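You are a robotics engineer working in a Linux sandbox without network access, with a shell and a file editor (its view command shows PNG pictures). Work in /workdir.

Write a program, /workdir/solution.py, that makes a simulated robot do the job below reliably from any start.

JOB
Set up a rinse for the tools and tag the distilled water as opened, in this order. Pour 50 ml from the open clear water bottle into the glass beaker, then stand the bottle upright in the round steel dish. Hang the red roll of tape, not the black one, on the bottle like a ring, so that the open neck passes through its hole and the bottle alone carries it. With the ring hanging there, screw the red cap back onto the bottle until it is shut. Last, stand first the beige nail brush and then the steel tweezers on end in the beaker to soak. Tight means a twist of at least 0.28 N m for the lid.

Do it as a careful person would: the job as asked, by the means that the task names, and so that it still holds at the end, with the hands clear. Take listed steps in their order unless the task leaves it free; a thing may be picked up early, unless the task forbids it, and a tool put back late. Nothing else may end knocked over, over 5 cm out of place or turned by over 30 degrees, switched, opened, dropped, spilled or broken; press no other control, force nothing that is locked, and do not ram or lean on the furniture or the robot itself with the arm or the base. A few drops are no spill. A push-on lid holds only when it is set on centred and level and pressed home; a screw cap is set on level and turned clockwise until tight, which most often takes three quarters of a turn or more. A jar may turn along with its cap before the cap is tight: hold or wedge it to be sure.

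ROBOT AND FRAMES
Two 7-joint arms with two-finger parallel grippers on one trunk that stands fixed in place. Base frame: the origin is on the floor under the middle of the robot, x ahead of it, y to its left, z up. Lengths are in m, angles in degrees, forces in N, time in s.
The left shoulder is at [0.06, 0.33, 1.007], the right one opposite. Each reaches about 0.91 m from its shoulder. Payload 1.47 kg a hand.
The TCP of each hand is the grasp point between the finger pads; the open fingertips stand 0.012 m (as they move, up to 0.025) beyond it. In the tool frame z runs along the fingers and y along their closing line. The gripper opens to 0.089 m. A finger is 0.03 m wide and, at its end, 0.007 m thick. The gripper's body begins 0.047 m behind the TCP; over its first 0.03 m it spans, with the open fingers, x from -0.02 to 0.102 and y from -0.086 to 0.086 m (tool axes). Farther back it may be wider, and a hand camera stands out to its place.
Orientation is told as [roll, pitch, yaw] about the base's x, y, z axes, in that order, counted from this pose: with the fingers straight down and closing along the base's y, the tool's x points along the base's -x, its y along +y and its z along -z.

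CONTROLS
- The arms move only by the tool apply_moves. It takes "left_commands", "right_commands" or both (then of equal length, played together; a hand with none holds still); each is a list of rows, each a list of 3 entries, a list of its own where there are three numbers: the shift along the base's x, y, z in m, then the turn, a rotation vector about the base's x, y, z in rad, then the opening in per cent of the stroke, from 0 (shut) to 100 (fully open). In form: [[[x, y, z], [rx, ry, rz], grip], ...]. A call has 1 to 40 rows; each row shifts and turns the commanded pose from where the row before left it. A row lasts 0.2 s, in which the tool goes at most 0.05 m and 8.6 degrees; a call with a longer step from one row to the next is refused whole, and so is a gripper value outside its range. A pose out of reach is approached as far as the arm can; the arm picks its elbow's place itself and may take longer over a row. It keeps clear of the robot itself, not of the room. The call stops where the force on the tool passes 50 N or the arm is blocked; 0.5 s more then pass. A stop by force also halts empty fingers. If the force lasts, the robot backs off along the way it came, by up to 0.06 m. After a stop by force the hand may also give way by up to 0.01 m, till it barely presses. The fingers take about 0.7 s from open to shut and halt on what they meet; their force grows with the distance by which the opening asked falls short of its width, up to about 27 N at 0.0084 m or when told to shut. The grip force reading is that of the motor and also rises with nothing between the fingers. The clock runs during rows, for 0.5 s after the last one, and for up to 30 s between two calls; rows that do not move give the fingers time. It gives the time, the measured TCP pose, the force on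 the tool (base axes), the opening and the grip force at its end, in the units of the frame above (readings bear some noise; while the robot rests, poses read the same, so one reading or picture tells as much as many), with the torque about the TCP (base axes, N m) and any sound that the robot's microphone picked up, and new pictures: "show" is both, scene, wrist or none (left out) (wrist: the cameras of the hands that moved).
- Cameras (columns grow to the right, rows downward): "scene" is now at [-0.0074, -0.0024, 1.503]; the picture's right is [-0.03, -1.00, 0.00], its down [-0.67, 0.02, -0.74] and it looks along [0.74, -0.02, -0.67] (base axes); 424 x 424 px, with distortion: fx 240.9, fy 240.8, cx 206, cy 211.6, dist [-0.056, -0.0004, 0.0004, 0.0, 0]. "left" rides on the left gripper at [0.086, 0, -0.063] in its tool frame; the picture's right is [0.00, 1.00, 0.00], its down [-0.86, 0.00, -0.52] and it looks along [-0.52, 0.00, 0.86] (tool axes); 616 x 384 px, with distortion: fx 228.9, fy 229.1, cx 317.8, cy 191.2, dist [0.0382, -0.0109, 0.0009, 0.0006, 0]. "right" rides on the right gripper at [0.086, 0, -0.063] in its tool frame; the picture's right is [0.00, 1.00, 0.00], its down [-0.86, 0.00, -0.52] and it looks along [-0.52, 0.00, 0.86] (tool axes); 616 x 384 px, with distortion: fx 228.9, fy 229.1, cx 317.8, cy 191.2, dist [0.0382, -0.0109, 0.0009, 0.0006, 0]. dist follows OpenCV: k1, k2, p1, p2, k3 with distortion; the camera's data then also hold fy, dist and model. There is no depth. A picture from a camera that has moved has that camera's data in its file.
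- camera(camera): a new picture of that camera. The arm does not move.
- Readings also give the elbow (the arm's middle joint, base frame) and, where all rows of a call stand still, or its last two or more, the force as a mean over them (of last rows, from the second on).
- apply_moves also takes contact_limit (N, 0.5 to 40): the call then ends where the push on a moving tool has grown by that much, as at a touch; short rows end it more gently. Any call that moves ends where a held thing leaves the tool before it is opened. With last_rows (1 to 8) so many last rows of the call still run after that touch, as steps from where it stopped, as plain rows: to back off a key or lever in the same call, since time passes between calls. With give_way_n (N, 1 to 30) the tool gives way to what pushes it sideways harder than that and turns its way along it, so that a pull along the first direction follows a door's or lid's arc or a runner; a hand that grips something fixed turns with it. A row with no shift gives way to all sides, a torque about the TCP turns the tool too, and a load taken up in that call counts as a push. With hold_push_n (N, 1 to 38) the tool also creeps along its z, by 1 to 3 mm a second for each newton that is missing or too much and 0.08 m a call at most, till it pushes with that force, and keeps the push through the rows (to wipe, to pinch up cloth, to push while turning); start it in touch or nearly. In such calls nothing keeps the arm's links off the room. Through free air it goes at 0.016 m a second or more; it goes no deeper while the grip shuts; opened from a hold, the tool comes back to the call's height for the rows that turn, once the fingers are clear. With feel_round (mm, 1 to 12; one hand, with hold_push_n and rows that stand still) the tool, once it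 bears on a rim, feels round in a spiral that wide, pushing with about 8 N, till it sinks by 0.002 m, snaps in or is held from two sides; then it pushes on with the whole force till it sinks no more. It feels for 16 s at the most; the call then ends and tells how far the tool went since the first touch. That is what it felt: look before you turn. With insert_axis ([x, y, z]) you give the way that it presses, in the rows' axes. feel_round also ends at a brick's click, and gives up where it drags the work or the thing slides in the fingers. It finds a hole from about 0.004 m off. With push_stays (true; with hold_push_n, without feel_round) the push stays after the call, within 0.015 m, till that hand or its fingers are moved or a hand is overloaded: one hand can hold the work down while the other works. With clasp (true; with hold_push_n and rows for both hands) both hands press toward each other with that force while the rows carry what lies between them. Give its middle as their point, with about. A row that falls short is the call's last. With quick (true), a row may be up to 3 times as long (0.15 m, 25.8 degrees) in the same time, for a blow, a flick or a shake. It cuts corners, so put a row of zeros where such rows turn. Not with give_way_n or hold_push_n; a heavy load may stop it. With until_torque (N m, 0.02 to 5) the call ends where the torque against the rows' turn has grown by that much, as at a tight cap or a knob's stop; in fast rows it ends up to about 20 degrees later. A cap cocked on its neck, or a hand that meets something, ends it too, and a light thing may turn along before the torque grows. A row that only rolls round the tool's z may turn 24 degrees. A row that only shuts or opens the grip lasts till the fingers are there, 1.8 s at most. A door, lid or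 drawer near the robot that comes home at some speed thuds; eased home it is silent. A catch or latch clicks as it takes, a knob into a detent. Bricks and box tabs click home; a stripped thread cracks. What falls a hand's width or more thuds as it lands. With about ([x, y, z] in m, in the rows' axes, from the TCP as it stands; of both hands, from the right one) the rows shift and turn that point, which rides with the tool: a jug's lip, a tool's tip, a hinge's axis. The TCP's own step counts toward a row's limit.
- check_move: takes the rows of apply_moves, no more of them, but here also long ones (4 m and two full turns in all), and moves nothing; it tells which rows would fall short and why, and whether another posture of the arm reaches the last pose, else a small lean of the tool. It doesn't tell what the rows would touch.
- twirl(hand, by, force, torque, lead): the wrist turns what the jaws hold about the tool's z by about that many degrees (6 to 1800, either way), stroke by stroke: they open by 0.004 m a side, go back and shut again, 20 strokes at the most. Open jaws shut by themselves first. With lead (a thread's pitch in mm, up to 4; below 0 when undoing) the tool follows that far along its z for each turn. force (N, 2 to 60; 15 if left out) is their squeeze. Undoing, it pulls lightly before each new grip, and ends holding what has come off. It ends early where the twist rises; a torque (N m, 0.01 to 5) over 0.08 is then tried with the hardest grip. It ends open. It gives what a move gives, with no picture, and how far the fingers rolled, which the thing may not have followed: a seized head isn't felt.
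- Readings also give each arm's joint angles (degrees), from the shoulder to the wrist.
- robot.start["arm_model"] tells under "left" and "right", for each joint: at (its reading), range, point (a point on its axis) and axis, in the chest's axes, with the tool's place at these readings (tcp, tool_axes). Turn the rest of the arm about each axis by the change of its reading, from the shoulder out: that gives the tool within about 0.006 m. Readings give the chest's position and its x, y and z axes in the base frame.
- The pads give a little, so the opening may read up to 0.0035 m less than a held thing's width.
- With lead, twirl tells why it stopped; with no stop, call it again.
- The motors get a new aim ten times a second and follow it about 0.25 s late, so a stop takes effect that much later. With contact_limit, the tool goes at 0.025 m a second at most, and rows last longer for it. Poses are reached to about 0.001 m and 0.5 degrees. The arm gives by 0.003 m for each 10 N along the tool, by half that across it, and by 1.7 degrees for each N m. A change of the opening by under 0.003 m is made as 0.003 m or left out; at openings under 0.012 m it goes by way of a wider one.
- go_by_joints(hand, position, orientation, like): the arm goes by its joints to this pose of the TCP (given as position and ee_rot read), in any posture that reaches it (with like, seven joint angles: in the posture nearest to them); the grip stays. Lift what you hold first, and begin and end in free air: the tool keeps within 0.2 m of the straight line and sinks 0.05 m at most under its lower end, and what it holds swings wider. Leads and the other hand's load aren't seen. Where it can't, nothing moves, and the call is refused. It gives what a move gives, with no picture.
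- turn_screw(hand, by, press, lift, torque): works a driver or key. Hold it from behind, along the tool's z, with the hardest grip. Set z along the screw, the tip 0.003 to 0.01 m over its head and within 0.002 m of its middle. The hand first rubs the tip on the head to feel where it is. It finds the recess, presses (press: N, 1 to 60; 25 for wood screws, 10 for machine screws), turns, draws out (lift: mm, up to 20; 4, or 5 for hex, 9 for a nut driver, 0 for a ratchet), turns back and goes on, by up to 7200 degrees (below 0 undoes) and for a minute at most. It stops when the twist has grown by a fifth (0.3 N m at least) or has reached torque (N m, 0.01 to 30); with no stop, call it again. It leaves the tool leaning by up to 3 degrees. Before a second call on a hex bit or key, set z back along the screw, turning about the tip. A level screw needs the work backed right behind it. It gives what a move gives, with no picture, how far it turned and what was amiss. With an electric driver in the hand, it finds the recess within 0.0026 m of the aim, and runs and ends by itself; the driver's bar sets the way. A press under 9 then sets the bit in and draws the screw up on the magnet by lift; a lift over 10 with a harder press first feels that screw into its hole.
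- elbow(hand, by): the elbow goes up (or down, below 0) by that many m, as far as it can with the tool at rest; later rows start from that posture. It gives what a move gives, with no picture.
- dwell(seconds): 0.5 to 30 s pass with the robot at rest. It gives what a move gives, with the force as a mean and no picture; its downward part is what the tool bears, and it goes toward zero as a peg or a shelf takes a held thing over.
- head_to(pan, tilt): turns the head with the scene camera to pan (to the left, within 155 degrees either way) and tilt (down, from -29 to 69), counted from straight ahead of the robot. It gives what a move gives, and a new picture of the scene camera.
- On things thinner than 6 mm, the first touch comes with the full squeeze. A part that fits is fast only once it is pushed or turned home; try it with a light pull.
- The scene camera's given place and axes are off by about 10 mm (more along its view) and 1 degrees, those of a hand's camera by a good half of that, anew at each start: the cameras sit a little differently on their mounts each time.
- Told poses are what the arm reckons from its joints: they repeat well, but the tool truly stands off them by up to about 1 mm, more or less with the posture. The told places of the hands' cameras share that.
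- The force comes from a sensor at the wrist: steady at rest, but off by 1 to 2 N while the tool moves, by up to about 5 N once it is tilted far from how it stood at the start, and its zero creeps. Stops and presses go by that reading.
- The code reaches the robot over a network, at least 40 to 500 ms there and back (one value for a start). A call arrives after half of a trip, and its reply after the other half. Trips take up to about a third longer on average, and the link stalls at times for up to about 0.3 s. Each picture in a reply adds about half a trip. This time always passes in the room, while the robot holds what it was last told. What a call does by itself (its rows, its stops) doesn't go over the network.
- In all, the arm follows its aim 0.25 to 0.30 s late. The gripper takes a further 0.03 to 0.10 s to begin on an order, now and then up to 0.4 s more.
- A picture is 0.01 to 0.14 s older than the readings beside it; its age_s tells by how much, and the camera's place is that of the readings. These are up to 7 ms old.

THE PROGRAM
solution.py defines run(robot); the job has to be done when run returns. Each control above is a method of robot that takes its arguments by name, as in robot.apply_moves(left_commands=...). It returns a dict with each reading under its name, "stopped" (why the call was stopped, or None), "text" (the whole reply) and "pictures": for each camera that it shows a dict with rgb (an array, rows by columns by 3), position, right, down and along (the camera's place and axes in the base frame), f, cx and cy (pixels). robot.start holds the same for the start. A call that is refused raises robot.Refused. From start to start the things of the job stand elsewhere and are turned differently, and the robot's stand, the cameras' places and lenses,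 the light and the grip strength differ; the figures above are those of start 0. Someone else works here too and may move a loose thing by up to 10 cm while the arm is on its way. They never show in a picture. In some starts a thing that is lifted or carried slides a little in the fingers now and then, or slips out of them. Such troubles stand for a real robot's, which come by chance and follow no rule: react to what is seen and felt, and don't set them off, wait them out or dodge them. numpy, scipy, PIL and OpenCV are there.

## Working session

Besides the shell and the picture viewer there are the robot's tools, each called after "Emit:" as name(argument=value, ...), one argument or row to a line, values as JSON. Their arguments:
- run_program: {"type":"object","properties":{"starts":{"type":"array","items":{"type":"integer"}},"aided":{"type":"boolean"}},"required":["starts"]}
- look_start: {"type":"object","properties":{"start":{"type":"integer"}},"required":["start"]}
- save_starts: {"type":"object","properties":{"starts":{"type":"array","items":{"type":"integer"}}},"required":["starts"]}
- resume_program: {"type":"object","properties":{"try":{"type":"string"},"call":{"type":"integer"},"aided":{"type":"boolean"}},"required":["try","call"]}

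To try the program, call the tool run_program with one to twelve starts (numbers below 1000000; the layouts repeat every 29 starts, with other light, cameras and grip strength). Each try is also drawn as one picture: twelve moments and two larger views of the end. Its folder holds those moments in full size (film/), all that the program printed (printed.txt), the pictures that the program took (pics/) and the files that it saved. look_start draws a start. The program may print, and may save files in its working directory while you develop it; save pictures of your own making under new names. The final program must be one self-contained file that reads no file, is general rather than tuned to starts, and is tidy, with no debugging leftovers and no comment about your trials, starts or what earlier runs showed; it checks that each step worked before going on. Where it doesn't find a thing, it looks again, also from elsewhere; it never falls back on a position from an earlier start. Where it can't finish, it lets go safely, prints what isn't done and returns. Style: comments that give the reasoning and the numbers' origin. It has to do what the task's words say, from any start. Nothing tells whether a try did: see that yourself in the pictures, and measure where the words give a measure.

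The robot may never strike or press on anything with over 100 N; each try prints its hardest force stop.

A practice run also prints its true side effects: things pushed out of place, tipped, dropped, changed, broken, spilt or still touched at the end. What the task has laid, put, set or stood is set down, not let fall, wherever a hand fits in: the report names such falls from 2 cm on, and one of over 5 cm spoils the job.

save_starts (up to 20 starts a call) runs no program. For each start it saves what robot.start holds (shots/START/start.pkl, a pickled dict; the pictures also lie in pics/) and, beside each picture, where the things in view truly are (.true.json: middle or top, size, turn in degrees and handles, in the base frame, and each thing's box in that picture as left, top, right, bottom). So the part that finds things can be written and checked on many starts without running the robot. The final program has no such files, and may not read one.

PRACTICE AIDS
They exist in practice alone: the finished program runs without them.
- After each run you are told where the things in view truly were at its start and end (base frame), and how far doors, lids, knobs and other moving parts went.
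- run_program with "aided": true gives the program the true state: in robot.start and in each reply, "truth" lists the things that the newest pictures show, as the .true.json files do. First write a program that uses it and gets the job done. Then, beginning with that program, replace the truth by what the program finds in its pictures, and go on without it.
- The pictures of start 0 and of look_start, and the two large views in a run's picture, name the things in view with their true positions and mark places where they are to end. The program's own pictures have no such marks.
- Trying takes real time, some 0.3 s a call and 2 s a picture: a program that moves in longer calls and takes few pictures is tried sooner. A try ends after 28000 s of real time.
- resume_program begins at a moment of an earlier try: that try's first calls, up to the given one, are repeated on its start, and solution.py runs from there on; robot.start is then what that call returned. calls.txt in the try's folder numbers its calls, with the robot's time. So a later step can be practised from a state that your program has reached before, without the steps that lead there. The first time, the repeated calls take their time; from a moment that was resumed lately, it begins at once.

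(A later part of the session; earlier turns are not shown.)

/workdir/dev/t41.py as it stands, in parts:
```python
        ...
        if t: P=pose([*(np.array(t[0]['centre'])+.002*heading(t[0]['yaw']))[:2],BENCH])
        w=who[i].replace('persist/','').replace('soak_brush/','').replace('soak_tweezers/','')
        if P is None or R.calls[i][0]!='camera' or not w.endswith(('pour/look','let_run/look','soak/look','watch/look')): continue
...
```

```bash
cd /workdir; ls; ls runs | tail -15; wc -l src/*; cd runs/032_start358; grep -v "fit \|weight\|can_reach" log.txt | sed 's/persist\///; s/ F\[.*//' | cut -c1-150 | tail -120
```

```text
build.sh
dev
pics
runs
shots
solution.py
src
start0
tab.py
v
031_start352
031_start353
031_start354
032_start343
032_start351
032_start352
032_start355
032_start356
032_start357
032_start358
032_start359
032_start360
032_start361
032_start362
032_start363
   150 src/a_base.py
   287 src/b_camera.py
   459 src/c_find.py
   354 src/d_arm.py
   652 src/e_hand.py
   560 src/f_job.py
  2462 total
338 642.3 soak_tweezers/soak/take/reach_for/close_in/where/watch/go/move r (592.1,-264.6,997.0) x^65.1 w88.9
339 0.0 soak_tweezers/soak/take/reach_for/close_in/where/watch/look right
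      cand tweezers [0.57, 0.56, 0.53]
      cand tweezers [0.67, 0.58, 0.56]
341 648.3 soak_tweezers/soak/take/reach_for/close_in/where/watch/go/move r (592.4,-466.9,995.6) x^65.1 w88.9
342 0.0 soak_tweezers/soak/take/reach_for/close_in/where/watch/look right
      cand tweezers [0.64, 0.46, 0.45]
      cand tweezers [0.93, 0.86, 0.82]
344 655.7 soak_tweezers/soak/take/reach_for/close_in/where/watch/go/move r (587.5,-81.6,997.4) x^64.7 w88.9
345 0.0 soak_tweezers/soak/take/reach_for/close_in/where/watch/look right
      cand tweezers [0.51, 0.47, 0.46]
      cand tweezers [0.92, 0.84, 0.66]
347 662.6 soak_tweezers/soak/take/reach_for/close_in/where/park/go/move r (560.1,-438.3,1099.5) x^65.0 w88.9
349 666.6 soak_tweezers/soak/take/reach_for/close_in/where/watch/go/move l (596.0,125.6,1075.3) x^65.1 w88.9
350 0.0 soak_tweezers/soak/take/reach_for/close_in/where/watch/look left
      cand tweezers [0.55, 0.41, 0.36]
      cand tweezers [0.84, 0.75, 0.74]
352 672.7 soak_tweezers/soak/take/reach_for/close_in/where/watch/go/move l (586.6,341.3,997.1) x^65.0 w88.9
353 0.0 soak_tweezers/soak/take/reach_for/close_in/where/watch/look left
      cand tweezers [0.6, 0.45, 0.41]
      cand tweezers [1.03, 0.81, 0.74]
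355 677.5 soak_tweezers/soak/take/reach_for/close_in/where/watch/go/move l (585.0,535.5,995.7) x^65.3 w88.9
356 0.0 soak_tweezers/soak/take/reach_for/close_in/where/watch/look left
      cand tweezers [0.36, 0.31, 0.31]
      cand tweezers [0.8, 0.78, 0.72]
>>> stand the tweezers in the beaker: found no tweezers anywhere
358 682.0 soak_tweezers/soak/take/reach_for/close_in/where/park/go/move l (559.6,440.0,1100.4) x^65.1 w88.9
360 684.6 soak_tweezers/soak/take/reach_for/close_in/where/watch/go/move r (704.4,-347.3,1076.2) x^64.9 w88.9
361 0.0 soak_tweezers/soak/take/reach_for/close_in/where/watch/look right
      cand tweezers [0.56, 0.54, 0.53]
      cand tweezers [0.93, 0.89, 0.84]
363 690.4 soak_tweezers/soak/take/reach_for/close_in/where/watch/go/move r (592.2,-264.3,996.5) x^64.8 w88.9
364 0.0 soak_tweezers/soak/take/reach_for/close_in/where/watch/look right
      cand tweezers [0.63, 0.56, 0.54]
      cand tweezers [0.93, 0.89, 0.82]
366 695.7 soak_tweezers/soak/take/reach_for/close_in/where/watch/go/move r (593.1,-467.4,996.5) x^65.1 w88.9
367 0.0 soak_tweezers/soak/take/reach_for/close_in/where/watch/look right
      cand tweezers [0.68, 0.5, 0.46]
      cand tweezers [1.09, 1.0, 0.77]
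369 702.0 soak_tweezers/soak/take/reach_for/close_in/where/watch/go/move r (584.9,-72.8,996.2) x^64.9 w88.9
370 0.0 soak_tweezers/soak/take/reach_for/close_in/where/watch/look right
      cand tweezers [0.54, 0.49, 0.48]
      cand tweezers [0.9, 0.85, 0.69]
372 708.1 soak_tweezers/soak/take/reach_for/close_in/where/park/go/move r (459.9,-480.1,1119.7) x^64.8 w88.9
374 712.1 soak_tweezers/soak/take/reach_for/close_in/where/watch/go/move l (596.3,133.4,1076.9) x^65.1 w88.9
375 0.0 soak_tweezers/soak/take/reach_for/close_in/where/watch/look left
      cand tweezers [0.57, 0.43, 0.42]
      cand tweezers [0.9, 0.85, 0.75]
377 717.2 soak_tweezers/soak/take/reach_for/close_in/where/watch/go/move l (599.9,348.8,996.1) x^64.6 w88.9
378 0.0 soak_tweezers/soak/take/reach_for/close_in/where/watch/look left
      cand tweezers [0.6, 0.44, 0.39]
      cand tweezers [0.74, 0.73, 0.69]
380 723.6 soak_tweezers/soak/take/reach_for/close_in/where/watch/go/move l (585.3,535.5,996.1) x^65.1 w88.9
381 0.0 soak_tweezers/soak/take/reach_for/close_in/where/watch/look left
      cand tweezers [0.36, 0.31, 0.3]
      cand tweezers [0.79, 0.73, 0.67]
>>> stand the tweezers in the beaker: found no tweezers anywhere
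383 727.9 soak_tweezers/soak/take/reach_for/close_in/where/park/go/move l (560.0,440.6,1100.2) x^65.2 w88.9
385 733.6 soak_tweezers/soak/take/reach_for/close_in/where/watch/go/move r (649.5,-381.5,986.2) x^85.3 w88.9
386 0.0 soak_tweezers/soak/take/reach_for/close_in/where/watch/look right
      cand tweezers [0.76, 0.67, 0.58]
      cand tweezers [0.93, 0.85, 0.84]
388 739.1 soak_tweezers/soak/take/reach_for/close_in/where/watch/go/move r (599.4,-262.1,995.8) x^65.0 w88.9
389 0.0 soak_tweezers/soak/take/reach_for/close_in/where/watch/look right
      cand tweezers [0.72, 0.67, 0.65]
      cand tweezers [0.93, 0.85, 0.73]
391 744.2 soak_tweezers/soak/take/reach_for/close_in/where/watch/go/move r (592.6,-466.7,996.4) x^64.9 w88.9
392 0.0 soak_tweezers/soak/take/reach_for/close_in/where/watch/look right
      cand tweezers [0.68, 0.63, 0.44]
      cand tweezers [0.79, 0.7, 0.69]
394 751.1 soak_tweezers/soak/take/reach_for/close_in/where/watch/go/move r (586.0,-74.9,996.1) x^64.9 w88.9
395 0.0 soak_tweezers/soak/take/reach_for/close_in/where/watch/look right
      cand tweezers [0.51, 0.49, 0.48]
      cand tweezers [0.91, 0.9, 0.69]
397 759.2 soak_tweezers/soak/take/reach_for/close_in/where/park/go/move r (560.3,-439.5,1100.5) x^90.3 w88.9
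399 763.9 soak_tweezers/soak/take/reach_for/close_in/where/watch/go/move l (600.5,136.0,1075.5) x^65.1 w88.9
400 0.0 soak_tweezers/soak/take/reach_for/close_in/where/watch/look left
      cand tweezers [0.52, 0.43, 0.42]
      cand tweezers [0.91, 0.86, 0.77]
402 769.0 soak_tweezers/soak/take/reach_for/close_in/where/watch/go/move l (606.8,345.9,997.2) x^64.8 w88.9
403 0.0 soak_tweezers/soak/take/reach_for/close_in/where/watch/look left
      cand tweezers [0.57, 0.44, 0.38]
      cand tweezers [0.78, 0.76, 0.68]
405 776.5 soak_tweezers/soak/take/reach_for/close_in/where/watch/go/move l (585.1,536.0,996.2) x^65.2 w88.9
406 0.0 soak_tweezers/soak/take/reach_for/close_in/where/watch/look left
      cand tweezers [0.45, 0.37, 0.31]
      cand tweezers [0.77, 0.71, 0.64]
>>> stand the tweezers in the beaker: found no tweezers anywhere
408 783.8 soak_tweezers/soak/take/reach_for/close_in/where/park/go/move l (460.8,480.0,1119.4) x^89.9 w88.9
410 788.2 soak_tweezers/soak/take/reach_for/close_in/where/watch/go/move r (697.4,-355.0,996.9) x^64.8 w88.9
411 0.0 soak_tweezers/soak/take/reach_for/close_in/where/watch/look right
      cand tweezers [0.59, 0.52, 0.47]
      cand tweezers [0.84, 0.72, 0.62]
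413 793.7 soak_tweezers/soak/take/reach_for/close_in/where/watch/go/move r (600.8,-290.5,996.0) x^65.1 w88.9
414 0.0 soak_tweezers/soak/take/reach_for/close_in/where/watch/look right
      cand tweezers [0.57, 0.5, 0.46]
      cand tweezers [0.69, 0.58, 0.56]
416 800.3 soak_tweezers/soak/take/reach_for/close_in/where/watch/go/move r (585.6,-479.8,996.5) x^65.0 w88.9
417 0.0 soak_tweezers/soak/take/reach_for/close_in/where/watch/look right
      cand tweezers [0.61, 0.42, 0.41]
      cand tweezers [0.68, 0.66, 0.56]
419 807.3 soak_tweezers/soak/take/reach_for/close_in/where/watch/go/move r (587.5,-67.1,995.8) x^65.2 w88.9
420 0.0 soak_tweezers/soak/take/reach_for/close_in/where/watch/look right
      cand tweezers [0.51, 0.46, 0.42]
      cand tweezers [0.91, 0.83, 0.72]
422 816.1 soak_tweezers/soak/take/reach_for/close_in/where/park/go/move r (560.7,-438.4,1099.9) x^90.0 w88.9
424 819.6 soak_tweezers/soak/take/reach_for/close_in/where/watch/go/move l (599.5,136.0,1076.6) x^65.2 w88.9
425 0.0 soak_tweezers/soak/take/reach_for/close_in/where/watch/look left
      cand tweezers [0.52, 0.42, 0.37]
      cand tweezers [0.97, 0.91, 0.74]
427 829.3 soak_tweezers/soak/take/reach_for/close_in/where/watch/go/move l (599.0,318.5,995.7) x^64.8 w88.9
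428 0.0 soak_tweezers/soak/take/reach_for/close_in/where/watch/look left
      cand tweezers [0.58, 0.43, 0.43]
      cand tweezers [0.78, 0.73, 0.69]
430 834.4 soak_tweezers/soak/take/reach_for/close_in/where/watch/go/move l (600.5,530.2,1076.8) x^65.0 w88.9
431 0.0 soak_tweezers/soak/take/reach_for/close_in/where/watch/look left
      cand tweezers [0.44, 0.44, 0.35]
      cand tweezers [0.71, 0.71, 0.54]
>>> stand the tweezers in the beaker: found no tweezers anywhere
>>> not done: stand the tweezers in the beaker
```

```bash
cd /workdir; grep -n "slip\|>>>" runs/032_start358/log.txt | head -30; grep -n "soak_tweezers" runs/032_start358/log.txt | grep -v "fit \|weight\|can_reach" | sed 's/persist\///; s/ F\[.*//' | cut -c1-150 | head -60; cat dev/pics.py; cat dev/rp.py
```

```text
235:>>> poured 51 ml
290:>>> hang the red tape on the bottle: the red tape slipped out of the fingers
614:>>> stand the tweezers in the beaker: the tweezers slipped out of the fingers
653:>>> stand the tweezers in the beaker: found no tweezers anywhere
693:>>> stand the tweezers in the beaker: found no tweezers anywhere
733:>>> stand the tweezers in the beaker: found no tweezers anywhere
773:>>> stand the tweezers in the beaker: found no tweezers anywhere
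813:>>> stand the tweezers in the beaker: found no tweezers anywhere
853:>>> stand the tweezers in the beaker: found no tweezers anywhere
893:>>> stand the tweezers in the beaker: found no tweezers anywhere
933:>>> stand the tweezers in the beaker: found no tweezers anywhere
934:>>> not done: stand the tweezers in the beaker
590:221 429.7 soak_tweezers/soak/take/reach_for/close_in/go/move r (494.7,-60.1,895.6) x^89.8 w29.6
591:222 0.0 soak_tweezers/soak/take/reach_for/close_in/look right
597:223 432.1 soak_tweezers/soak/take/reach_for/close_in/move r (494.7,-60.5,805.2) x^89.9 w29.6
598:224 0.0 soak_tweezers/soak/take/reach_for/close_in/look right
605:225 434.8 soak_tweezers/soak/take/reach_for/close_in/touch r (494.6,-60.9,775.9) x^89.9 w29.6
606:226 436.2 soak_tweezers/soak/take/lift/seize/move r (494.5,-60.6,776.2) x^90.2 w4.3
607:227 437.7 soak_tweezers/soak/take/lift/back_out/move r (494.7,-60.6,831.0) x^90.0 w4.3
608:228 0.0 soak_tweezers/soak/take/lift/look right
610:230 443.4 soak_tweezers/soak/go/move r (721.8,-428.4,978.1) x^0.3 w3.9
611:231 0.0 soak_tweezers/soak/look right
613:232 445.4 soak_tweezers/soak/move r (696.4,-369.2,978.2) x^0.4 w0.0
617:235 450.3 soak_tweezers/soak/take/reach_for/close_in/where/watch/go/move r (696.4,-353.6,996.2) x^65.1 w88.9
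618:236 0.0 soak_tweezers/soak/take/reach_for/close_in/where/watch/look right
622:238 455.0 soak_tweezers/soak/take/reach_for/close_in/where/watch/go/move r (584.7,-276.9,996.3) x^65.0 w88.9
623:239 0.0 soak_tweezers/soak/take/reach_for/close_in/where/watch/look right
627:241 459.9 soak_tweezers/soak/take/reach_for/close_in/where/watch/go/move r (587.5,-473.0,996.3) x^64.9 w88.9
628:242 0.0 soak_tweezers/soak/take/reach_for/close_in/where/watch/look right
632:244 466.8 soak_tweezers/soak/take/reach_for/close_in/where/watch/go/move r (600.3,-88.7,996.0) x^65.3 w88.9
633:245 0.0 soak_tweezers/soak/take/reach_for/close_in/where/watch/look right
637:247 473.2 soak_tweezers/soak/take/reach_for/close_in/where/park/go/move r (561.2,-439.0,1099.6) x^64.9 w88.9
639:249 477.2 soak_tweezers/soak/take/reach_for/close_in/where/watch/go/move l (592.7,116.2,996.9) x^64.8 w88.9
640:250 0.0 soak_tweezers/soak/take/reach_for/close_in/where/watch/look left
644:252 484.7 soak_tweezers/soak/take/reach_for/close_in/where/watch/go/move l (585.4,332.9,995.5) x^65.0 w88.9
645:253 0.0 soak_tweezers/soak/take/reach_for/close_in/where/watch/look left
649:255 489.4 soak_tweezers/soak/take/reach_for/close_in/where/watch/go/move l (585.0,536.0,997.0) x^65.0 w88.9
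650:256 0.0 soak_tweezers/soak/take/reach_for/close_in/where/watch/look left
655:258 494.1 soak_tweezers/soak/take/reach_for/close_in/where/park/go/move l (459.9,480.6,1119.4) x^65.0 w88.9
657:260 497.4 soak_tweezers/soak/take/reach_for/close_in/where/watch/go/move r (696.2,-354.9,997.0) x^65.2 w88.9
658:261 0.0 soak_tweezers/soak/take/reach_for/close_in/where/watch/look right
662:263 502.6 soak_tweezers/soak/take/reach_for/close_in/where/watch/go/move r (587.8,-284.2,996.0) x^64.9 w88.9
663:264 0.0 soak_tweezers/soak/take/reach_for/close_in/where/watch/look right
667:266 507.9 soak_tweezers/soak/take/reach_for/close_in/where/watch/go/move r (585.4,-478.8,996.3) x^65.0 w88.9
668:267 0.0 soak_tweezers/soak/take/reach_for/close_in/where/watch/look right
672:269 514.5 soak_tweezers/soak/take/reach_for/close_in/where/watch/go/move r (585.5,-75.4,996.2) x^65.1 w88.9
673:270 0.0 soak_tweezers/soak/take/reach_for/close_in/where/watch/look right
677:272 520.9 soak_tweezers/soak/take/reach_for/close_in/where/park/go/move r (560.8,-439.1,1100.0) x^65.0 w88.9
679:274 525.1 soak_tweezers/soak/take/reach_for/close_in/where/watch/go/move l (593.2,116.9,996.8) x^64.9 w88.9
680:275 0.0 soak_tweezers/soak/take/reach_for/close_in/where/watch/look left
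684:277 531.6 soak_tweezers/soak/take/reach_for/close_in/where/watch/go/move l (592.2,319.9,995.4) x^65.0 w88.9
685:278 0.0 soak_tweezers/soak/take/reach_for/close_in/where/watch/look left
689:280 536.6 soak_tweezers/soak/take/reach_for/close_in/where/watch/go/move l (600.8,521.8,996.7) x^65.2 w88.9
690:281 0.0 soak_tweezers/soak/take/reach_for/close_in/where/watch/look left
695:283 541.0 soak_tweezers/soak/take/reach_for/close_in/where/park/go/move l (559.4,438.7,1100.0) x^64.8 w88.9
697:285 545.0 soak_tweezers/soak/take/reach_for/close_in/where/watch/go/move r (695.5,-354.9,997.8) x^65.0 w88.9
698:286 0.0 soak_tweezers/soak/take/reach_for/close_in/where/watch/look right
702:288 549.3 soak_tweezers/soak/take/reach_for/close_in/where/watch/go/move r (587.6,-283.7,994.9) x^65.2 w88.9
703:289 0.0 soak_tweezers/soak/take/reach_for/close_in/where/watch/look right
707:291 556.4 soak_tweezers/soak/take/reach_for/close_in/where/watch/go/move r (593.3,-467.5,996.6) x^64.9 w88.9
708:292 0.0 soak_tweezers/soak/take/reach_for/close_in/where/watch/look right
712:294 564.4 soak_tweezers/soak/take/reach_for/close_in/where/watch/go/move r (593.3,-86.9,996.0) x^64.9 w88.9
713:295 0.0 soak_tweezers/soak/take/reach_for/close_in/where/watch/look right
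717:297 570.5 soak_tweezers/soak/take/reach_for/close_in/where/park/go/move r (560.9,-438.6,1099.6) x^64.9 w88.9
719:299 575.3 soak_tweezers/soak/take/reach_for/close_in/where/watch/go/move l (596.9,134.6,1075.5) x^64.9 w88.9
720:300 0.0 soak_tweezers/soak/take/reach_for/close_in/where/watch/look left
724:302 580.4 soak_tweezers/soak/take/reach_for/close_in/where/watch/go/move l (587.4,340.9,996.8) x^65.0 w88.9
725:303 0.0 soak_tweezers/soak/take/reach_for/close_in/where/watch/look left
729:305 585.0 soak_tweezers/soak/take/reach_for/close_in/where/watch/go/move l (585.5,535.9,996.1) x^65.3 w88.9
730:306 0.0 soak_tweezers/soak/take/reach_for/close_in/where/watch/look left
735:308 589.1 soak_tweezers/soak/take/reach_for/close_in/where/park/go/move l (559.7,439.2,1100.3) x^65.2 w88.9
737:310 593.3 soak_tweezers/soak/take/reach_for/close_in/where/watch/go/move r (694.0,-348.2,997.1) x^65.3 w88.9
from rp import *
# pics.py run cols i i i ... : the pictures of those calls
R=Run(sys.argv[1]); out=[]
for a in sys.argv[3:]:
    i=int(a.rstrip('lr')); h={'l':'left','r':'right'}.get(a[-1]) or R.calls[i][1]['camera']; im=R.pic(i,h)['rgb']; cv2.putText(im,a,(4,16),0,.6,(255,255,0),2); out.append(im)
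sheet(out,int(sys.argv[2]))
from core import *
class Run:
    def __init__(s,d):
        s.d=d=d if d.startswith('/') else '/workdir/runs/'+d; s.calls=pickle.load(open(d+'/calls.pkl','rb')); s.eyes={h:Eye() for h in HANDS}; s.state=[]; cur={}
        for n,a,r in s.calls:
            if isinstance(r,dict): cur={**cur,**r}
            s.state.append(cur)
        try: cal=pickle.load(open(d+'/cal.pkl','rb'))
        except FileNotFoundError:
            V=[s.view(i,h) for i in range(5) for h in HANDS]; calibrate(V); learn_wood(V); cal={h:(e.mount,e.wood) for h,e in s.eyes.items()}; pickle.dump(cal,open(d+'/cal.pkl','wb'))
        for h in HANDS: s.eyes[h].mount,s.eyes[h].wood=cal[h]
    def file(s,i,h):
        idx=[j for j,c in enumerate(s.calls) if isinstance(c[2],dict) and h in (c[2].get('pictures') or {})]
        F=sorted(glob.glob(f'{s.d}/pics/*_{h}.png')); assert len(F)==len(idx),(len(F),len(idx)); return F[idx.index(i)]
    def pic(s,i,h): return dict(s.calls[i][2]['pictures'][h],rgb=cv2.imread(s.file(i,h))[...,::-1].copy())
    def view(s,i,h=None):
        h=h or s.calls[i][1]['camera']; r=s.state[i]
        return View(s.pic(i,h),s.eyes[h],pose(r[h+'_position'],from_angles(r[h+'_ee_rot'])),r[h+'_gripper_width'])
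    def looks(s): return [i for i,c in enumerate(s.calls) if c[0]=='camera']
    def truth(s,i,k):
        tt=[t for t in tr(s.calls[i][2]) if t['name']==NAMES[k] and not(k is TAPE and t['yaw']==-90.0)]
        return tt[0] if tt else None
    def place(s,i,k):
        t=s.truth(i,k)
        if t is None: return None
        if k in (BEAKER,DISH): return pose([*t['top'][:2],BENCH])
        return pose(np.array(t['centre'])-[0,0,t['size'][2]/2],turn(UP,t['yaw']*k.long))
def whos(R):
    log=open(R.d+'/log.txt').read().split('\n'); return {int(l.split()[0]):l.split()[2] for l in log if l[:1].isdigit() and len(l.split())>2}
```

```bash
cd /workdir; cat src/c_find.py
```

```text
# ------------------------------------------------------------------------------ finding things
# A thing is found in two steps. Its cues are correlated with a map of the bench, made from all
# views at the cue's height; then its outlines are fitted to the edges in each picture.

def ramp(value, low, high):
    return np.clip((value - low) / (high - low), 0, 1)


# Against the bench's colour, red things have a redness near 0.5, the label's stripe -0.5 and the
# brush 0.13. Steel has a yellowness near -0.1, the brush 0.12 and the floor over 0.2.
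def red(view):
    return ramp(view.redness, 0.2, 0.35)


def dark_red(view):
    """The cap's inside has 0.4 to 0.6 of the red that the wood has; its top has 0.9 or more."""
    level = cv2.blur(view.colour[..., 0], (3, 3))
    dark = ramp(-level / (cv2.dilate(level, np.ones((25, 25))) + 0.05), -0.75, -0.6)
    return cv2.erode(dark * ramp(view.redness, 0.08, 0.2), np.ones((4, 4)))      # less its shaded side


def thin_red(view):
    return cv2.dilate(ramp(view.redness, 0.1, 0.22), np.ones((3, 3)))


def thin_teal(view):
    return cv2.dilate(ramp(-view.redness, 0.11, 0.2), np.ones((3, 3)))


def steel(view):
    return ramp(-view.yellowness, 0.03, 0.07) * ramp(-abs(view.redness), -0.16, -0.11)


def black(view):
    """Black tape has the tint of steel, and half the brightness of wood."""
    return steel(view) * ramp(-view.grey, -0.8, -0.65)


def beige(view):
    return (ramp(view.redness, 0.04, 0.08) * ramp(-view.redness, -0.28, -0.21)
            * ramp(view.redness - view.yellowness, -0.1, -0.05))


def bristly(view):
    return ramp(cv2.blur(view.thin_dark, (5, 5)), 0.025, 0.06)


def smooth_beige(view):
    return beige(view) * (1 - bristly(view))


def streak(view):
    return ramp(view.thin_dark, 0.05, 0.25)


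def bare(view):
    tint = np.maximum(abs(view.redness), abs(view.yellowness))
    return ramp(-tint, -0.06, -0.035) * ramp(view.grey, 0.35, 0.5) * (1 - streak(view))


def ring(inner, outer):
    return lambda u, v: (np.hypot(u, v) >= inner) & (np.hypot(u, v) <= outer)


def slab(length, width, aside=0.0):
    return lambda u, v: (abs(u) <= length / 2) & (abs(v - aside) <= width / 2)


def border(length, width, thickness):
    return lambda u, v: (slab(length + 2 * thickness, width + 2 * thickness)(u, v)
                         & ~slab(length, width)(u, v))


def cylinder(radius, low, top):
    return np.vstack([circle(radius, low), circle(radius, top)])


def rounded(length, width, radius, z):
    arc = circle(radius, z, 20) @ turn(UP, 9)
    return arc + np.sign(arc) * [length / 2 - radius, width / 2 - radius, 0]


@dataclass(eq=False)
class Outline:
    """The silhouette of a convex body, as an edge or as a line in one of a View's images."""
    body: np.ndarray
    image: str
    contrast: float          # the least that counts; below 0 where the image rises outward
    search: callable = edge_offsets
    tolerance: float = 0.0012
    hidden_by: np.ndarray = None    # another convex body; the part that it overlaps is left out
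    steepest: float = 90.0          # degrees over the thing's own level from which it still shows


@dataclass(eq=False)
class Kind:
    name: str
    least: tuple             # the cue score and the outline support that it must reach
    cues: list               # (feature, height, a region that has it, a region that has not)
    outlines: list
    columns: list            # what it fills when it stands: (place along its x, radius, height)
    spheres: list = ()       # what it fills when it is carried
    shading: tuple = ()      # for want of outlines: an image, and how dark and wide it shows along its x
    long: bool = False       # whether it has a heading, along its x
    lopsided: bool = False   # whether its cues differ between its left and its right
    steep: int = 1           # 1 if it shows best from above, -1 if aslant
    leftmost: float = 1.0    # the y beyond which the hand that needs it could not take it

    @property
    def radius(self):
        return max(abs(x) + radius for x, radius, _ in self.columns)

    @property
    def body(self):
        return self.outlines[0].body


def red_body(radius, low, top, **more):
    return Outline(cylinder(radius, low, top), 'red_level', 0.05, **more)


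# The red outlines show up to 1 mm inside the true size, as the sides shade off toward them.
BOTTLE = Kind(
    'bottle', (0.17, 0.5),
    [(thin_red, COLLAR_TOP - 0.001, ring(0.014, 0.018), ring(0.026, 0.032)),
     (thin_teal, LABEL_TOP - 0.002, ring(0.035, 0.040), ring(0.054, 0.060))],
    [red_body(COLLAR_R, COLLAR_LOW, COLLAR_TOP, hidden_by=cylinder(0.0155, COLLAR_TOP + 0.002, BOTTLE_H)),
     # The label's top edge has its teal inside on the far half, and outside on the near half.
     # From above, the bottle's shoulder refracts it out of sight.
     *(Outline(circle(LABEL_R, LABEL_TOP, 60), 'red_level', side * 0.02, steepest=62,
               hidden_by=cylinder(LABEL_R, LABEL_TOP + side * 0.005, LABEL_TOP + side * 0.03))
       for side in (-1, 1))],
    [(0, BOTTLE_R, 0.18), (0, TAPE_R, 0.225), (0, CAP_R, BOTTLE_H + 0.006)],
    [[0, 0, h, BOTTLE_R] for h in (0.04, 0.07, 0.1, 0.13, SHOULDER_H)]
    + [[0, 0, 0.195, 0.023], [0, 0, 0.226, 0.018]] + [[*p, 0.01] for p in circle(0.029, 0.01, 8)],
    steep=-1)
BEAKER = Kind(
    'beaker', (0.25, 0.65),
    [(streak, BEAKER_H, ring(0.033, 0.036), ring(0.026, 0.030)),
     (streak, BEAKER_H, ring(0.033, 0.036), ring(0.040, 0.044))],
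    [Outline(np.vstack([circle(0.0348, BEAKER_H), circle(0.0344, 0.093), [0.0384, 0, 0.094]]),
             'grey', 0.15, line_offsets, tolerance=0.0025)],                     # rim and spout
    [(0, BEAKER_R + 0.003, BEAKER_H)])
DISH = Kind(
    'dish', (0.3, 0.55),
    [(steel, DISH_H - 0.01, ring(0, 0.064), ring(0.082, 0.095))],
    [Outline(circle(DISH_R, DISH_H, 60), 'warm_level', -0.03)],
    [(0, DISH_R, DISH_H)])
TAPE = Kind(
    'red tape', (0.2, 0.55),
    [(red, TAPE_H, ring(0.023, 0.029), ring(0, 0.015)),
     (red, TAPE_H, ring(0.023, 0.029), ring(0.046, 0.052))],
    [red_body(0.0306, 0.0005, TAPE_H), Outline(circle(TAPE_CORE_R, TAPE_H), 'red_level', -0.05)],
    [(0, TAPE_R, TAPE_H)],
    [[*p, 0.011] for p in circle(0.022, TAPE_H / 2, 8)])
BLACK_TAPE = replace(                                        # it is only ever in the way
    TAPE, name='black tape', least=(0.4, 0.55),
    cues=[(black, *cue[1:]) for cue in TAPE.cues],
    outlines=[Outline(TAPE.body, 'grey', -0.1), Outline(circle(TAPE_CORE_R, TAPE_H), 'grey', 0.1)])
CAP = Kind(
    'cap', (0.35, 0.55),
    [(red, CAP_H, ring(0, 0.015), ring(0.023, 0.029))],
    [Outline(np.vstack([circle(0.017), circle(0.0161, 0.0208), circle(0.0151, CAP_H)]),
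             'red_level', 0.05)],
    [(0, CAP_R, CAP_H)],
    [[0, 0, CAP_H / 2, 0.019]])
NAIL_BRUSH = Kind(
    'nail brush', (0.22, 0.65),
    [(beige, 0.03, slab(0.088, 0.030), border(0.105, 0.048, 0.008)),
     (smooth_beige, 0.03, slab(0.07, 0.016), border(0.105, 0.048, 0.008))],
    [Outline(np.vstack([rounded(0.0942, 0.0354, 0.0126, z) for z in (0.017, 0.031)]
                       + [rounded(0.09, 0.0312, 0.0105, BRUSH[2])]), 'red_level', 0.02)],
    [(x, 0.02, BRUSH[2]) for x in (-0.03, -0.01, 0.01, 0.03)],
    [[x, 0, BRUSH[2] / 2, 0.021] for x in (-0.03, -0.01, 0.01, 0.03)], long=True)
STEEL_TWEEZERS = Kind(                                       # their x points to the tips
    'tweezers', (0.4, 0.68),
    [(streak, 0.004, slab(0.1, 0.007), border(0.14, 0.02, 0.006)),
     (bare, 0.004, slab(0.1, 0.008, 0.015), slab(0.1, 0.005)),
     (bare, 0.004, slab(0.1, 0.008, -0.015), slab(0.1, 0.005))],
    [],
    [(x, 0.008, TWEEZERS[2]) for x in np.linspace(-0.055, 0.055, 8)],
    [[x, 0, TWEEZERS[2] / 2, 0.007] for x in np.linspace(-0.054, 0.054, 7)],
    ('shade', [0.26, 0.43, 0.44, 0.33, 0.11], [3.8, 4.4, 5.1, 5.8, 6.4]), long=True, leftmost=0.25)
KINDS = (BOTTLE, BEAKER, DISH, TAPE, CAP, NAIL_BRUSH, STEEL_TWEEZERS, BLACK_TAPE)


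def turned_over(kind, axes, height, cues, **more):
    """How a thing looks when it lies turned about its middle, with that at this height."""
    frame = pose(height * UP, axes) @ pose(-kind.columns[0][2] / 2 * UP)
    outline = replace(kind.outlines[0], body=apply(frame, kind.body))
    return replace(kind, cues=cues, outlines=[outline], **more)


# After a fall the brush may lie on its back, or on its side: leaning on its bristles, or square.
# Either way it fills the same room and can be taken as it is. The round things have to be set up.
BRUSH_ON_BACK = turned_over(NAIL_BRUSH, turn(X, 180), BRUSH[2] / 2,
                            [(beige, 0.014, slab(0.088, 0.030), border(0.105, 0.048, 0.008)),
                             (bristly, 0.025, slab(0.07, 0.016), border(0.125, 0.07, 0.008))])
BRUSH_ON_SIDE = [turned_over(NAIL_BRUSH, turn(X, roll), BRUSH[2] / 2,
                             [(beige, 0.03, slab(0.086, 0.014, -0.006), border(0.105, 0.056, 0.008)),
                              (bristly, 0.022, slab(0.074, 0.012, 0.012), slab(0.08, 0.01, -0.007))],
                             lopsided=True) for roll in (77, 90)]
TAPE_ON_EDGE = turned_over(TAPE, turn(Y, 90), TAPE_R,
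                           [(red, TAPE_R, slab(0.016, 0.056), border(0.04, 0.08, 0.008))], long=True)
CAP_ON_SIDE = turned_over(CAP, turn(Y, 90), 0.0165,
                          [(red, CAP_R, slab(0.02, 0.03), border(0.034, 0.046, 0.006))], long=True)
CAP_ON_HEAD = turned_over(CAP, turn(Y, 180), CAP_H / 2,
                          [(dark_red, CAP_H, ring(0, 0.013), ring(0.023, 0.029))], least=(0.22, 0.55))
FLAT_TWEEZERS = replace(STEEL_TWEEZERS, least=(0.3, 0.68),
                        cues=[(steel, 0.004, slab(0.09, 0.006), border(0.14, 0.016, 0.006))],
                        shading=('warmth', [0.3, 0.3, 0.3, 0.26, 0.12], [3.1, 3.7, 3.7, 2.6, 2.1]))
GUISES = {NAIL_BRUSH: (NAIL_BRUSH, BRUSH_ON_BACK, *BRUSH_ON_SIDE), TAPE: (TAPE, TAPE_ON_EDGE),
          CAP: (CAP, CAP_ON_SIDE, CAP_ON_HEAD), STEEL_TWEEZERS: (STEEL_TWEEZERS, FLAT_TWEEZERS)}

CELL = 0.002
MOVED = 0.015                                                # three times what a slanting view may be off
REACH = np.array([[0.36, -0.76], [0.88, 0.76]])              # the area in which the hands can work


def bench_map(views, feature, height, area):
    """A feature on a level plane, averaged over the views, and where it was seen at all."""
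    columns, rows = np.ceil((area[1] - area[0]) / CELL).astype(int)
    cells = np.array([[CELL, 0, area[0, 0]], [0, CELL, area[0, 1]], [0, 0, height], [0, 0, 1]])
    grid = np.stack([*np.meshgrid(np.arange(columns), np.arange(rows)),
                     np.ones((rows, columns))], -1).astype(np.float32)
    total, weights = np.zeros((2, rows, columns), np.float32)
    for view in views:
        warp = view.lens @ inverse(view.camera)[:3] @ cells
        value, clear = (cv2.warpPerspective(image, warp, (columns, rows),
                                            flags=cv2.INTER_LINEAR | cv2.WARP_INVERSE_MAP)
                        for image in (feature(view), view.clear))
        depth = grid @ warp[2].astype(np.float32)
        weight = clear * (depth > 0.02) / np.maximum(depth, 0.1) ** 2     # near views are sharper
        total += value * weight
        weights += weight
    return total / (weights + 1e-6), (weights > 0.5).astype(np.float32)


def candidates(kind, views, area, floor=BENCH, count=3):
    """The poses within the area at which the kind's cues fit best, with their scores."""
    area = np.minimum(area, [1, kind.leftmost]) + [[-0.1], [0.1]]
    maps = {cue[:2]: None for cue in kind.cues}
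    for feature, height in maps:
        value, seen = bench_map(views, feature, floor + height, area)
        maps[feature, height] = value / np.maximum(cv2.blur(seen, (15, 15)), 0.6)
    x, y = np.meshgrid(*[np.arange(-48, 49) * CELL] * 2)
    headings, scores = np.arange(0, 360 if kind.lopsided else 180, 6) if kind.long else [0], []
    for angle in headings:
        c, s, _ = heading(angle)
        score = 1.0
        for feature, height, *regions in kind.cues:
            has, lacks = (region(c * x + s * y, c * y - s * x) for region in regions)
            kernel = (has / has.sum() - lacks / lacks.sum()).astype(np.float32)
            rim = min(np.argmax(kernel.any(0)), np.argmax(kernel.any(1)),
                      np.argmax(kernel.any(0)[::-1]), np.argmax(kernel.any(1)[::-1]))
            contrast = cv2.filter2D(maps[feature, height], -1, kernel[rim:97 - rim, rim:97 - rim])
            score = score * np.maximum(contrast[50:-50, 50:-50], 0)
        scores.append(score)
    best, which = np.max(scores, 0) ** (1 / len(kind.cues)), np.argmax(scores, 0)
    found = []
    for _ in range(count):
        row, column = np.unravel_index(np.argmax(best), best.shape)
        place = area[0] + 0.1 + CELL * np.array([column, row])
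        found.append((best[row, column], pose([*place, floor], turn(UP, headings[which[row, column]]))))
        cv2.circle(best, (int(column), int(row)), 20, -1, -1)
    return found


def silhouette(view, body):
    """Points along the outline that a convex body shows, their pixels and outward normals."""
    # The outline is taken in a camera turned toward the body, as part of it may be out of view.
    eye = view.camera[:3, 3]
    local = (body - eye) @ axes_from(body.mean(0) - eye, view.camera[:3, 0])
    flat = view.lens[0, 0] * local[:, :2] / np.maximum(local[:, 2:], 0.005)
    a = cv2.convexHull(flat.astype(np.float32), returnPoints=False)[:, 0]
    b = np.roll(a, -1)
    lengths = np.linalg.norm(flat[b] - flat[a], axis=1)
    ends = np.cumsum(lengths)
    marks = np.linspace(0, ends[-1], int(np.clip(ends[-1] / 3, 24, 100)), endpoint=False)
    side = np.searchsorted(ends, marks, 'right')
    edges = body[b[side]] - body[a[side]]
    points = body[b[side]] - ((ends[side] - marks) / lengths[side])[:, None] * edges
    pixels = view.project(points)
    return points, pixels, unit(view.project(points + 0.01 * edges) - pixels)[:, ::-1] * [1, -1]


def sight(view, outline, place, slack):
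    """Look for an outline in a picture, up to `slack` from where it should be.

    Returns its visible points, the pixels found for them, their normals times the trust in each,
    and three amounts of outline: that found in its place, that visible, and the least worth trusting.
    """
    points, pixels, normals = silhouette(view, apply(place, outline.body))
    depth = apply(inverse(view.camera), points)[:, 2]
    visible = (depth > 0.02) & (np.min([sample(view.clear, pixels + d * normals)[:, 0]
                                        for d in (-2, 2)], 0) > 0.99)
    if outline.hidden_by is not None:
        hull = cv2.convexHull(view.project(apply(place, outline.hidden_by)).astype(np.float32))
        visible &= [cv2.pointPolygonTest(hull, tuple(p), False) < 0 for p in pixels]
    toward_camera = unit(apply(inverse(place), view.camera[:3, 3]) - outline.body.mean(0))
    if not visible.any() or toward_camera[2] > heading(outline.steepest)[1]:
        return None
    whole, points, pixels, normals = len(points), points[visible], pixels[visible], normals[visible]
    scale = view.lens[0, 0] / depth[visible]                             # px to the metre
    reach = round(np.clip(max(slack, outline.tolerance, 0.002) * scale.mean(), 2.5, 25) * 2) / 2
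    image = np.sign(outline.contrast, dtype=np.float32) * getattr(view, outline.image)
    offsets, strength = outline.search(image, pixels, normals, reach, scale)
    targets = pixels + offsets[:, None] * normals
    found = (strength > abs(outline.contrast)) & (sample(view.clear, targets)[:, 0] > 0)
    trust = found / np.sqrt(1 + (offsets / (0.35 * reach)) ** 2)
    hits = found & (abs(offsets) < np.maximum(1.5, outline.tolerance * scale))
    return (points, targets, normals * trust[:, None],
            scale.mean() * np.array([hits.sum(), len(hits), min(0.3 * whole, 13)]))


def fit(kind, views, guess, spread, about=None, slack=0.006):
    """Fit a thing's outlines to the pictures, starting up to `slack` off.

    `spread` is how far the pose may differ from the guess (shifts, then turns in rad) in the
    frame `about`. Returns the pose and the share of the visible outline that was found on it.
    """
    about = guess if about is None else about
    x = np.zeros(6)

    def changed(x):
        return about @ nudge(x) @ inverse(about) @ guess

    for share in (1, 0.6, 0.3, 0.15, 0):
        now = changed(x)
        sightings = [(view, *seen) for view in views for outline in kind.outlines
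                     for seen in [sight(view, outline, now, slack * share)] if seen]
        if not sightings:
            return guess, 0.0
        x = gauss_newton(lambda x: np.concatenate(
            [((view.project(apply(changed(x) @ inverse(now), points)) - target) * normals).sum(1)
             for view, points, target, normals, _ in sightings]), x, np.maximum(spread, 1e-6))
    hits, shown, least = np.array([seen[-1] for seen in sightings]).T
    return changed(x), hits.sum() / max(shown.sum(), least.max())


def match_tweezers(kind, views, guess):
    """Place the tweezers by their shade, as their thin shiny arms have no outline to rely on.

    They show as a dark spindle that begins abruptly at the closed end and fades toward the tips.
    Returns the pose and a support: the tweezers correlate with that spindle by 0.95 or more (0.88
    close to another thing), other thin dark things by 0.92 at the most, and bare wood by 0.55.
    """
    u, v = np.meshgrid(np.arange(-100, 101), np.arange(-40, 41))         # mm along and across
    points = apply(guess, np.stack([u, v, np.full(u.shape, 4)], -1) / 1000)
    total, weights = np.zeros((2, *u.shape), np.float32)
    image, darkness, width = kind.shading
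    for view in views:
        pixels = view.project(points)
        shade = cv2.GaussianBlur(sample(getattr(view, image), pixels), (0, 0), 1)
        around = cv2.morphologyEx(shade, cv2.MORPH_CLOSE, np.ones((25, 1)))
        on_wood = ramp(around / max(np.median(around[30:-30]), 0.05), 0.6, 0.8)   # not beyond its edge
        weight = (cv2.erode(sample(view.clear, pixels), np.ones((5, 5)))
                  / np.linalg.norm(view.camera[:3, 3] - guess[:3, 3]) ** 4)
        total += weight * on_wood * np.clip((around - shade) / (abs(around) + 0.05), 0, 0.7)
        weights += weight
    u, v, found = u[20:-20, 25:-25], v[20:-20, 25:-25], []
    stations = [-56, -28, 0, 28, 56]
    for angle in [*range(-10, 11), *range(170, 191)]:
        c, s, _ = heading(angle)
        along, across = c * u + s * v, c * v - s * u
        spindle = (np.interp(along, [-65, *stations, 64], [0, *darkness, 0])
                   * np.exp(-0.5 * (across / np.interp(along, stations, width)) ** 2)).astype(np.float32)
        likeness = cv2.matchTemplate(total / (weights + 1e-6), spindle, cv2.TM_CCOEFF_NORMED)
        _, best, _, (column, row) = cv2.minMaxLoc(likeness)
        found.append((best, angle, (column - 25) / 1000, (row - 20) / 1000))
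    best, angle, x, y = max(found)
    return guess @ pose([x, y, 0], turn(UP, angle)), np.interp(best, [0.55, 0.75, 0.94, 1], [0, 0.5, 0.7, 1])


def follow_collar(view, bottle):
    """Slide a held bottle to where its collar shows: a red band, edge-on and close to the camera.

    The band's row gives its height, and its width its distance, each to some 2 mm.
    """
    bottle = bottle @ pose(axes=turn(UP, bearing(-apply(inverse(bottle), view.camera[:3, 3]))))
    shifts = np.stack(np.meshgrid(np.arange(-18, 18), np.arange(-4, 4, 0.5), np.arange(-60, 10, 0.5)), -1)
    shifts = shifts.reshape(-1, 140, 1, 3) / 1000
    pink = cv2.GaussianBlur(ramp(view.redness, 0.04, 0.14), (0, 0), 1.5)     # highlights pale the red

    def cover(radius, heights, angles):
        points = np.array([radius * heading(a) + h * UP for h in heights for a in angles])
        pixels = np.maximum(view.project(apply(bottle, points + shifts)), 0)     # it may leave the picture
        return sample(pink, pixels).reshape(-1, len(points))

    def outline(out):
        edges = cover(COLLAR_R, (COLLAR_LOW - out, COLLAR_TOP + out), range(135, 226, 18)).mean(1)
        ends = [cover(COLLAR_R + out, np.linspace(COLLAR_LOW, COLLAR_TOP, 5), [side]).max(1)
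                for side in (105, 255)]
        return 0.6 * edges + 0.2 * sum(ends)

    scores = outline(-0.0007) - outline(0.0007) - 8 * abs(shifts[..., 0].ravel())
    return bottle @ pose(shifts.reshape(-1, 3)[np.argmax(scores)] * (scores.max() > 0.25))


def follow_label(view, bottle):
    """Swing a held bottle about its collar, along its x, until the far side of its label's top fits."""
    collar = pose(COLLAR_LOW * UP)
    swung = [bottle @ collar @ pose(axes=turn(Y, a)) @ inverse(collar) for a in np.arange(-12, 12, 0.25)]
    edge = np.array([LABEL_R * heading(a) + LABEL_TOP * UP for a in range(-70, 71, 5)])
    over, under = (sample(view.red_level, view.project(np.array([apply(p, edge + d * UP) for p in swung])))
                   for d in (0.001, -0.001))
    scores = ramp(over - under, 0, 0.05).mean(1)
    return swung[np.argmax(scores)] if scores.max() > 0.45 else bottle


def refine(kind, views, guess):
    """Fit a thing that rests on a level surface, at the height of the guess."""
    if kind.shading:
        return match_tweezers(kind, views, guess)
    place, support = fit(kind, views, guess, np.array([0.01, 0.01, 0, 0, 0, 0.1 * kind.long]))
    if kind is BEAKER and support > 0.2:         # its spout may point any way, and matters no further
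        place, support = max((fit(kind, views, pose(guess[:3, 3], turn(UP, angle)),
                                  np.array([0.01, 0.01, 0, 0, 0, 0.1])) for angle in range(0, 360, 30)),
                             key=lambda fitted: fitted[1])
        place = pose(place[:3, 3])
    return place, support


def finds(kind, views, area, floor=BENCH):
    """The places at which both a kind's cues and its outlines are there, each with its merit."""
    for score, guess in candidates(kind, views, area, floor):
        if score > kind.least[0]:
            place, support = refine(kind, views, guess)
            if support > kind.least[1]:
                yield score * support, place


def find(kind, views, area, floor=BENCH, doubt=1):
    """Where the thing stands, or None. With `doubt`, its merit has to be so many times the least."""
    merit, place = max(finds(kind, views, area, floor), key=lambda found: found[0], default=(0, None))
    return place if merit > doubt * np.prod(kind.least) else None


def track(kind, views, before, doubt=1):
    """Where a thing is that was last seen at `before`, or None."""
    place, support = refine(kind, views, before)
    if apart(place, before) > MOVED:             # an outline alone may have slid along the line of sight
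        support = 0
    if support >= kind.least[1]:
        return place
    # Someone may move a thing by up to 10 cm. If it is nowhere else, a poor view of it will do.
    elsewhere = find(kind, views, before[:2, 3] + [[-0.13], [0.13]], before[2, 3], doubt)
    return place if elsewhere is None and support >= 0.7 * kind.least[1] else elsewhere


def bench_area(views):
    """The corners of the bench's front part, where there is bare wood and so room for things."""
    wood = bench_map(views, bare, BENCH, REACH)[0] > 0.5
    front = np.argmax(wood.mean(0) > 0.3)
    rows = np.nonzero(wood[:, front + 10:front + 100].mean(1) > 0.3)[0]
    low = REACH[0] + CELL * np.array([front, rows[0]])
    return np.array([low, [min(low[0] + 0.36, REACH[1, 0]), REACH[0, 1] + CELL * rows[-1]]])
```

```bash
cd /workdir/dev; export OMP_NUM_THREADS=1 OPENBLAS_NUM_THREADS=1; python3 pics.py 032_start358 2 231 236 239 242 386 411
```

```text
(no output)
```

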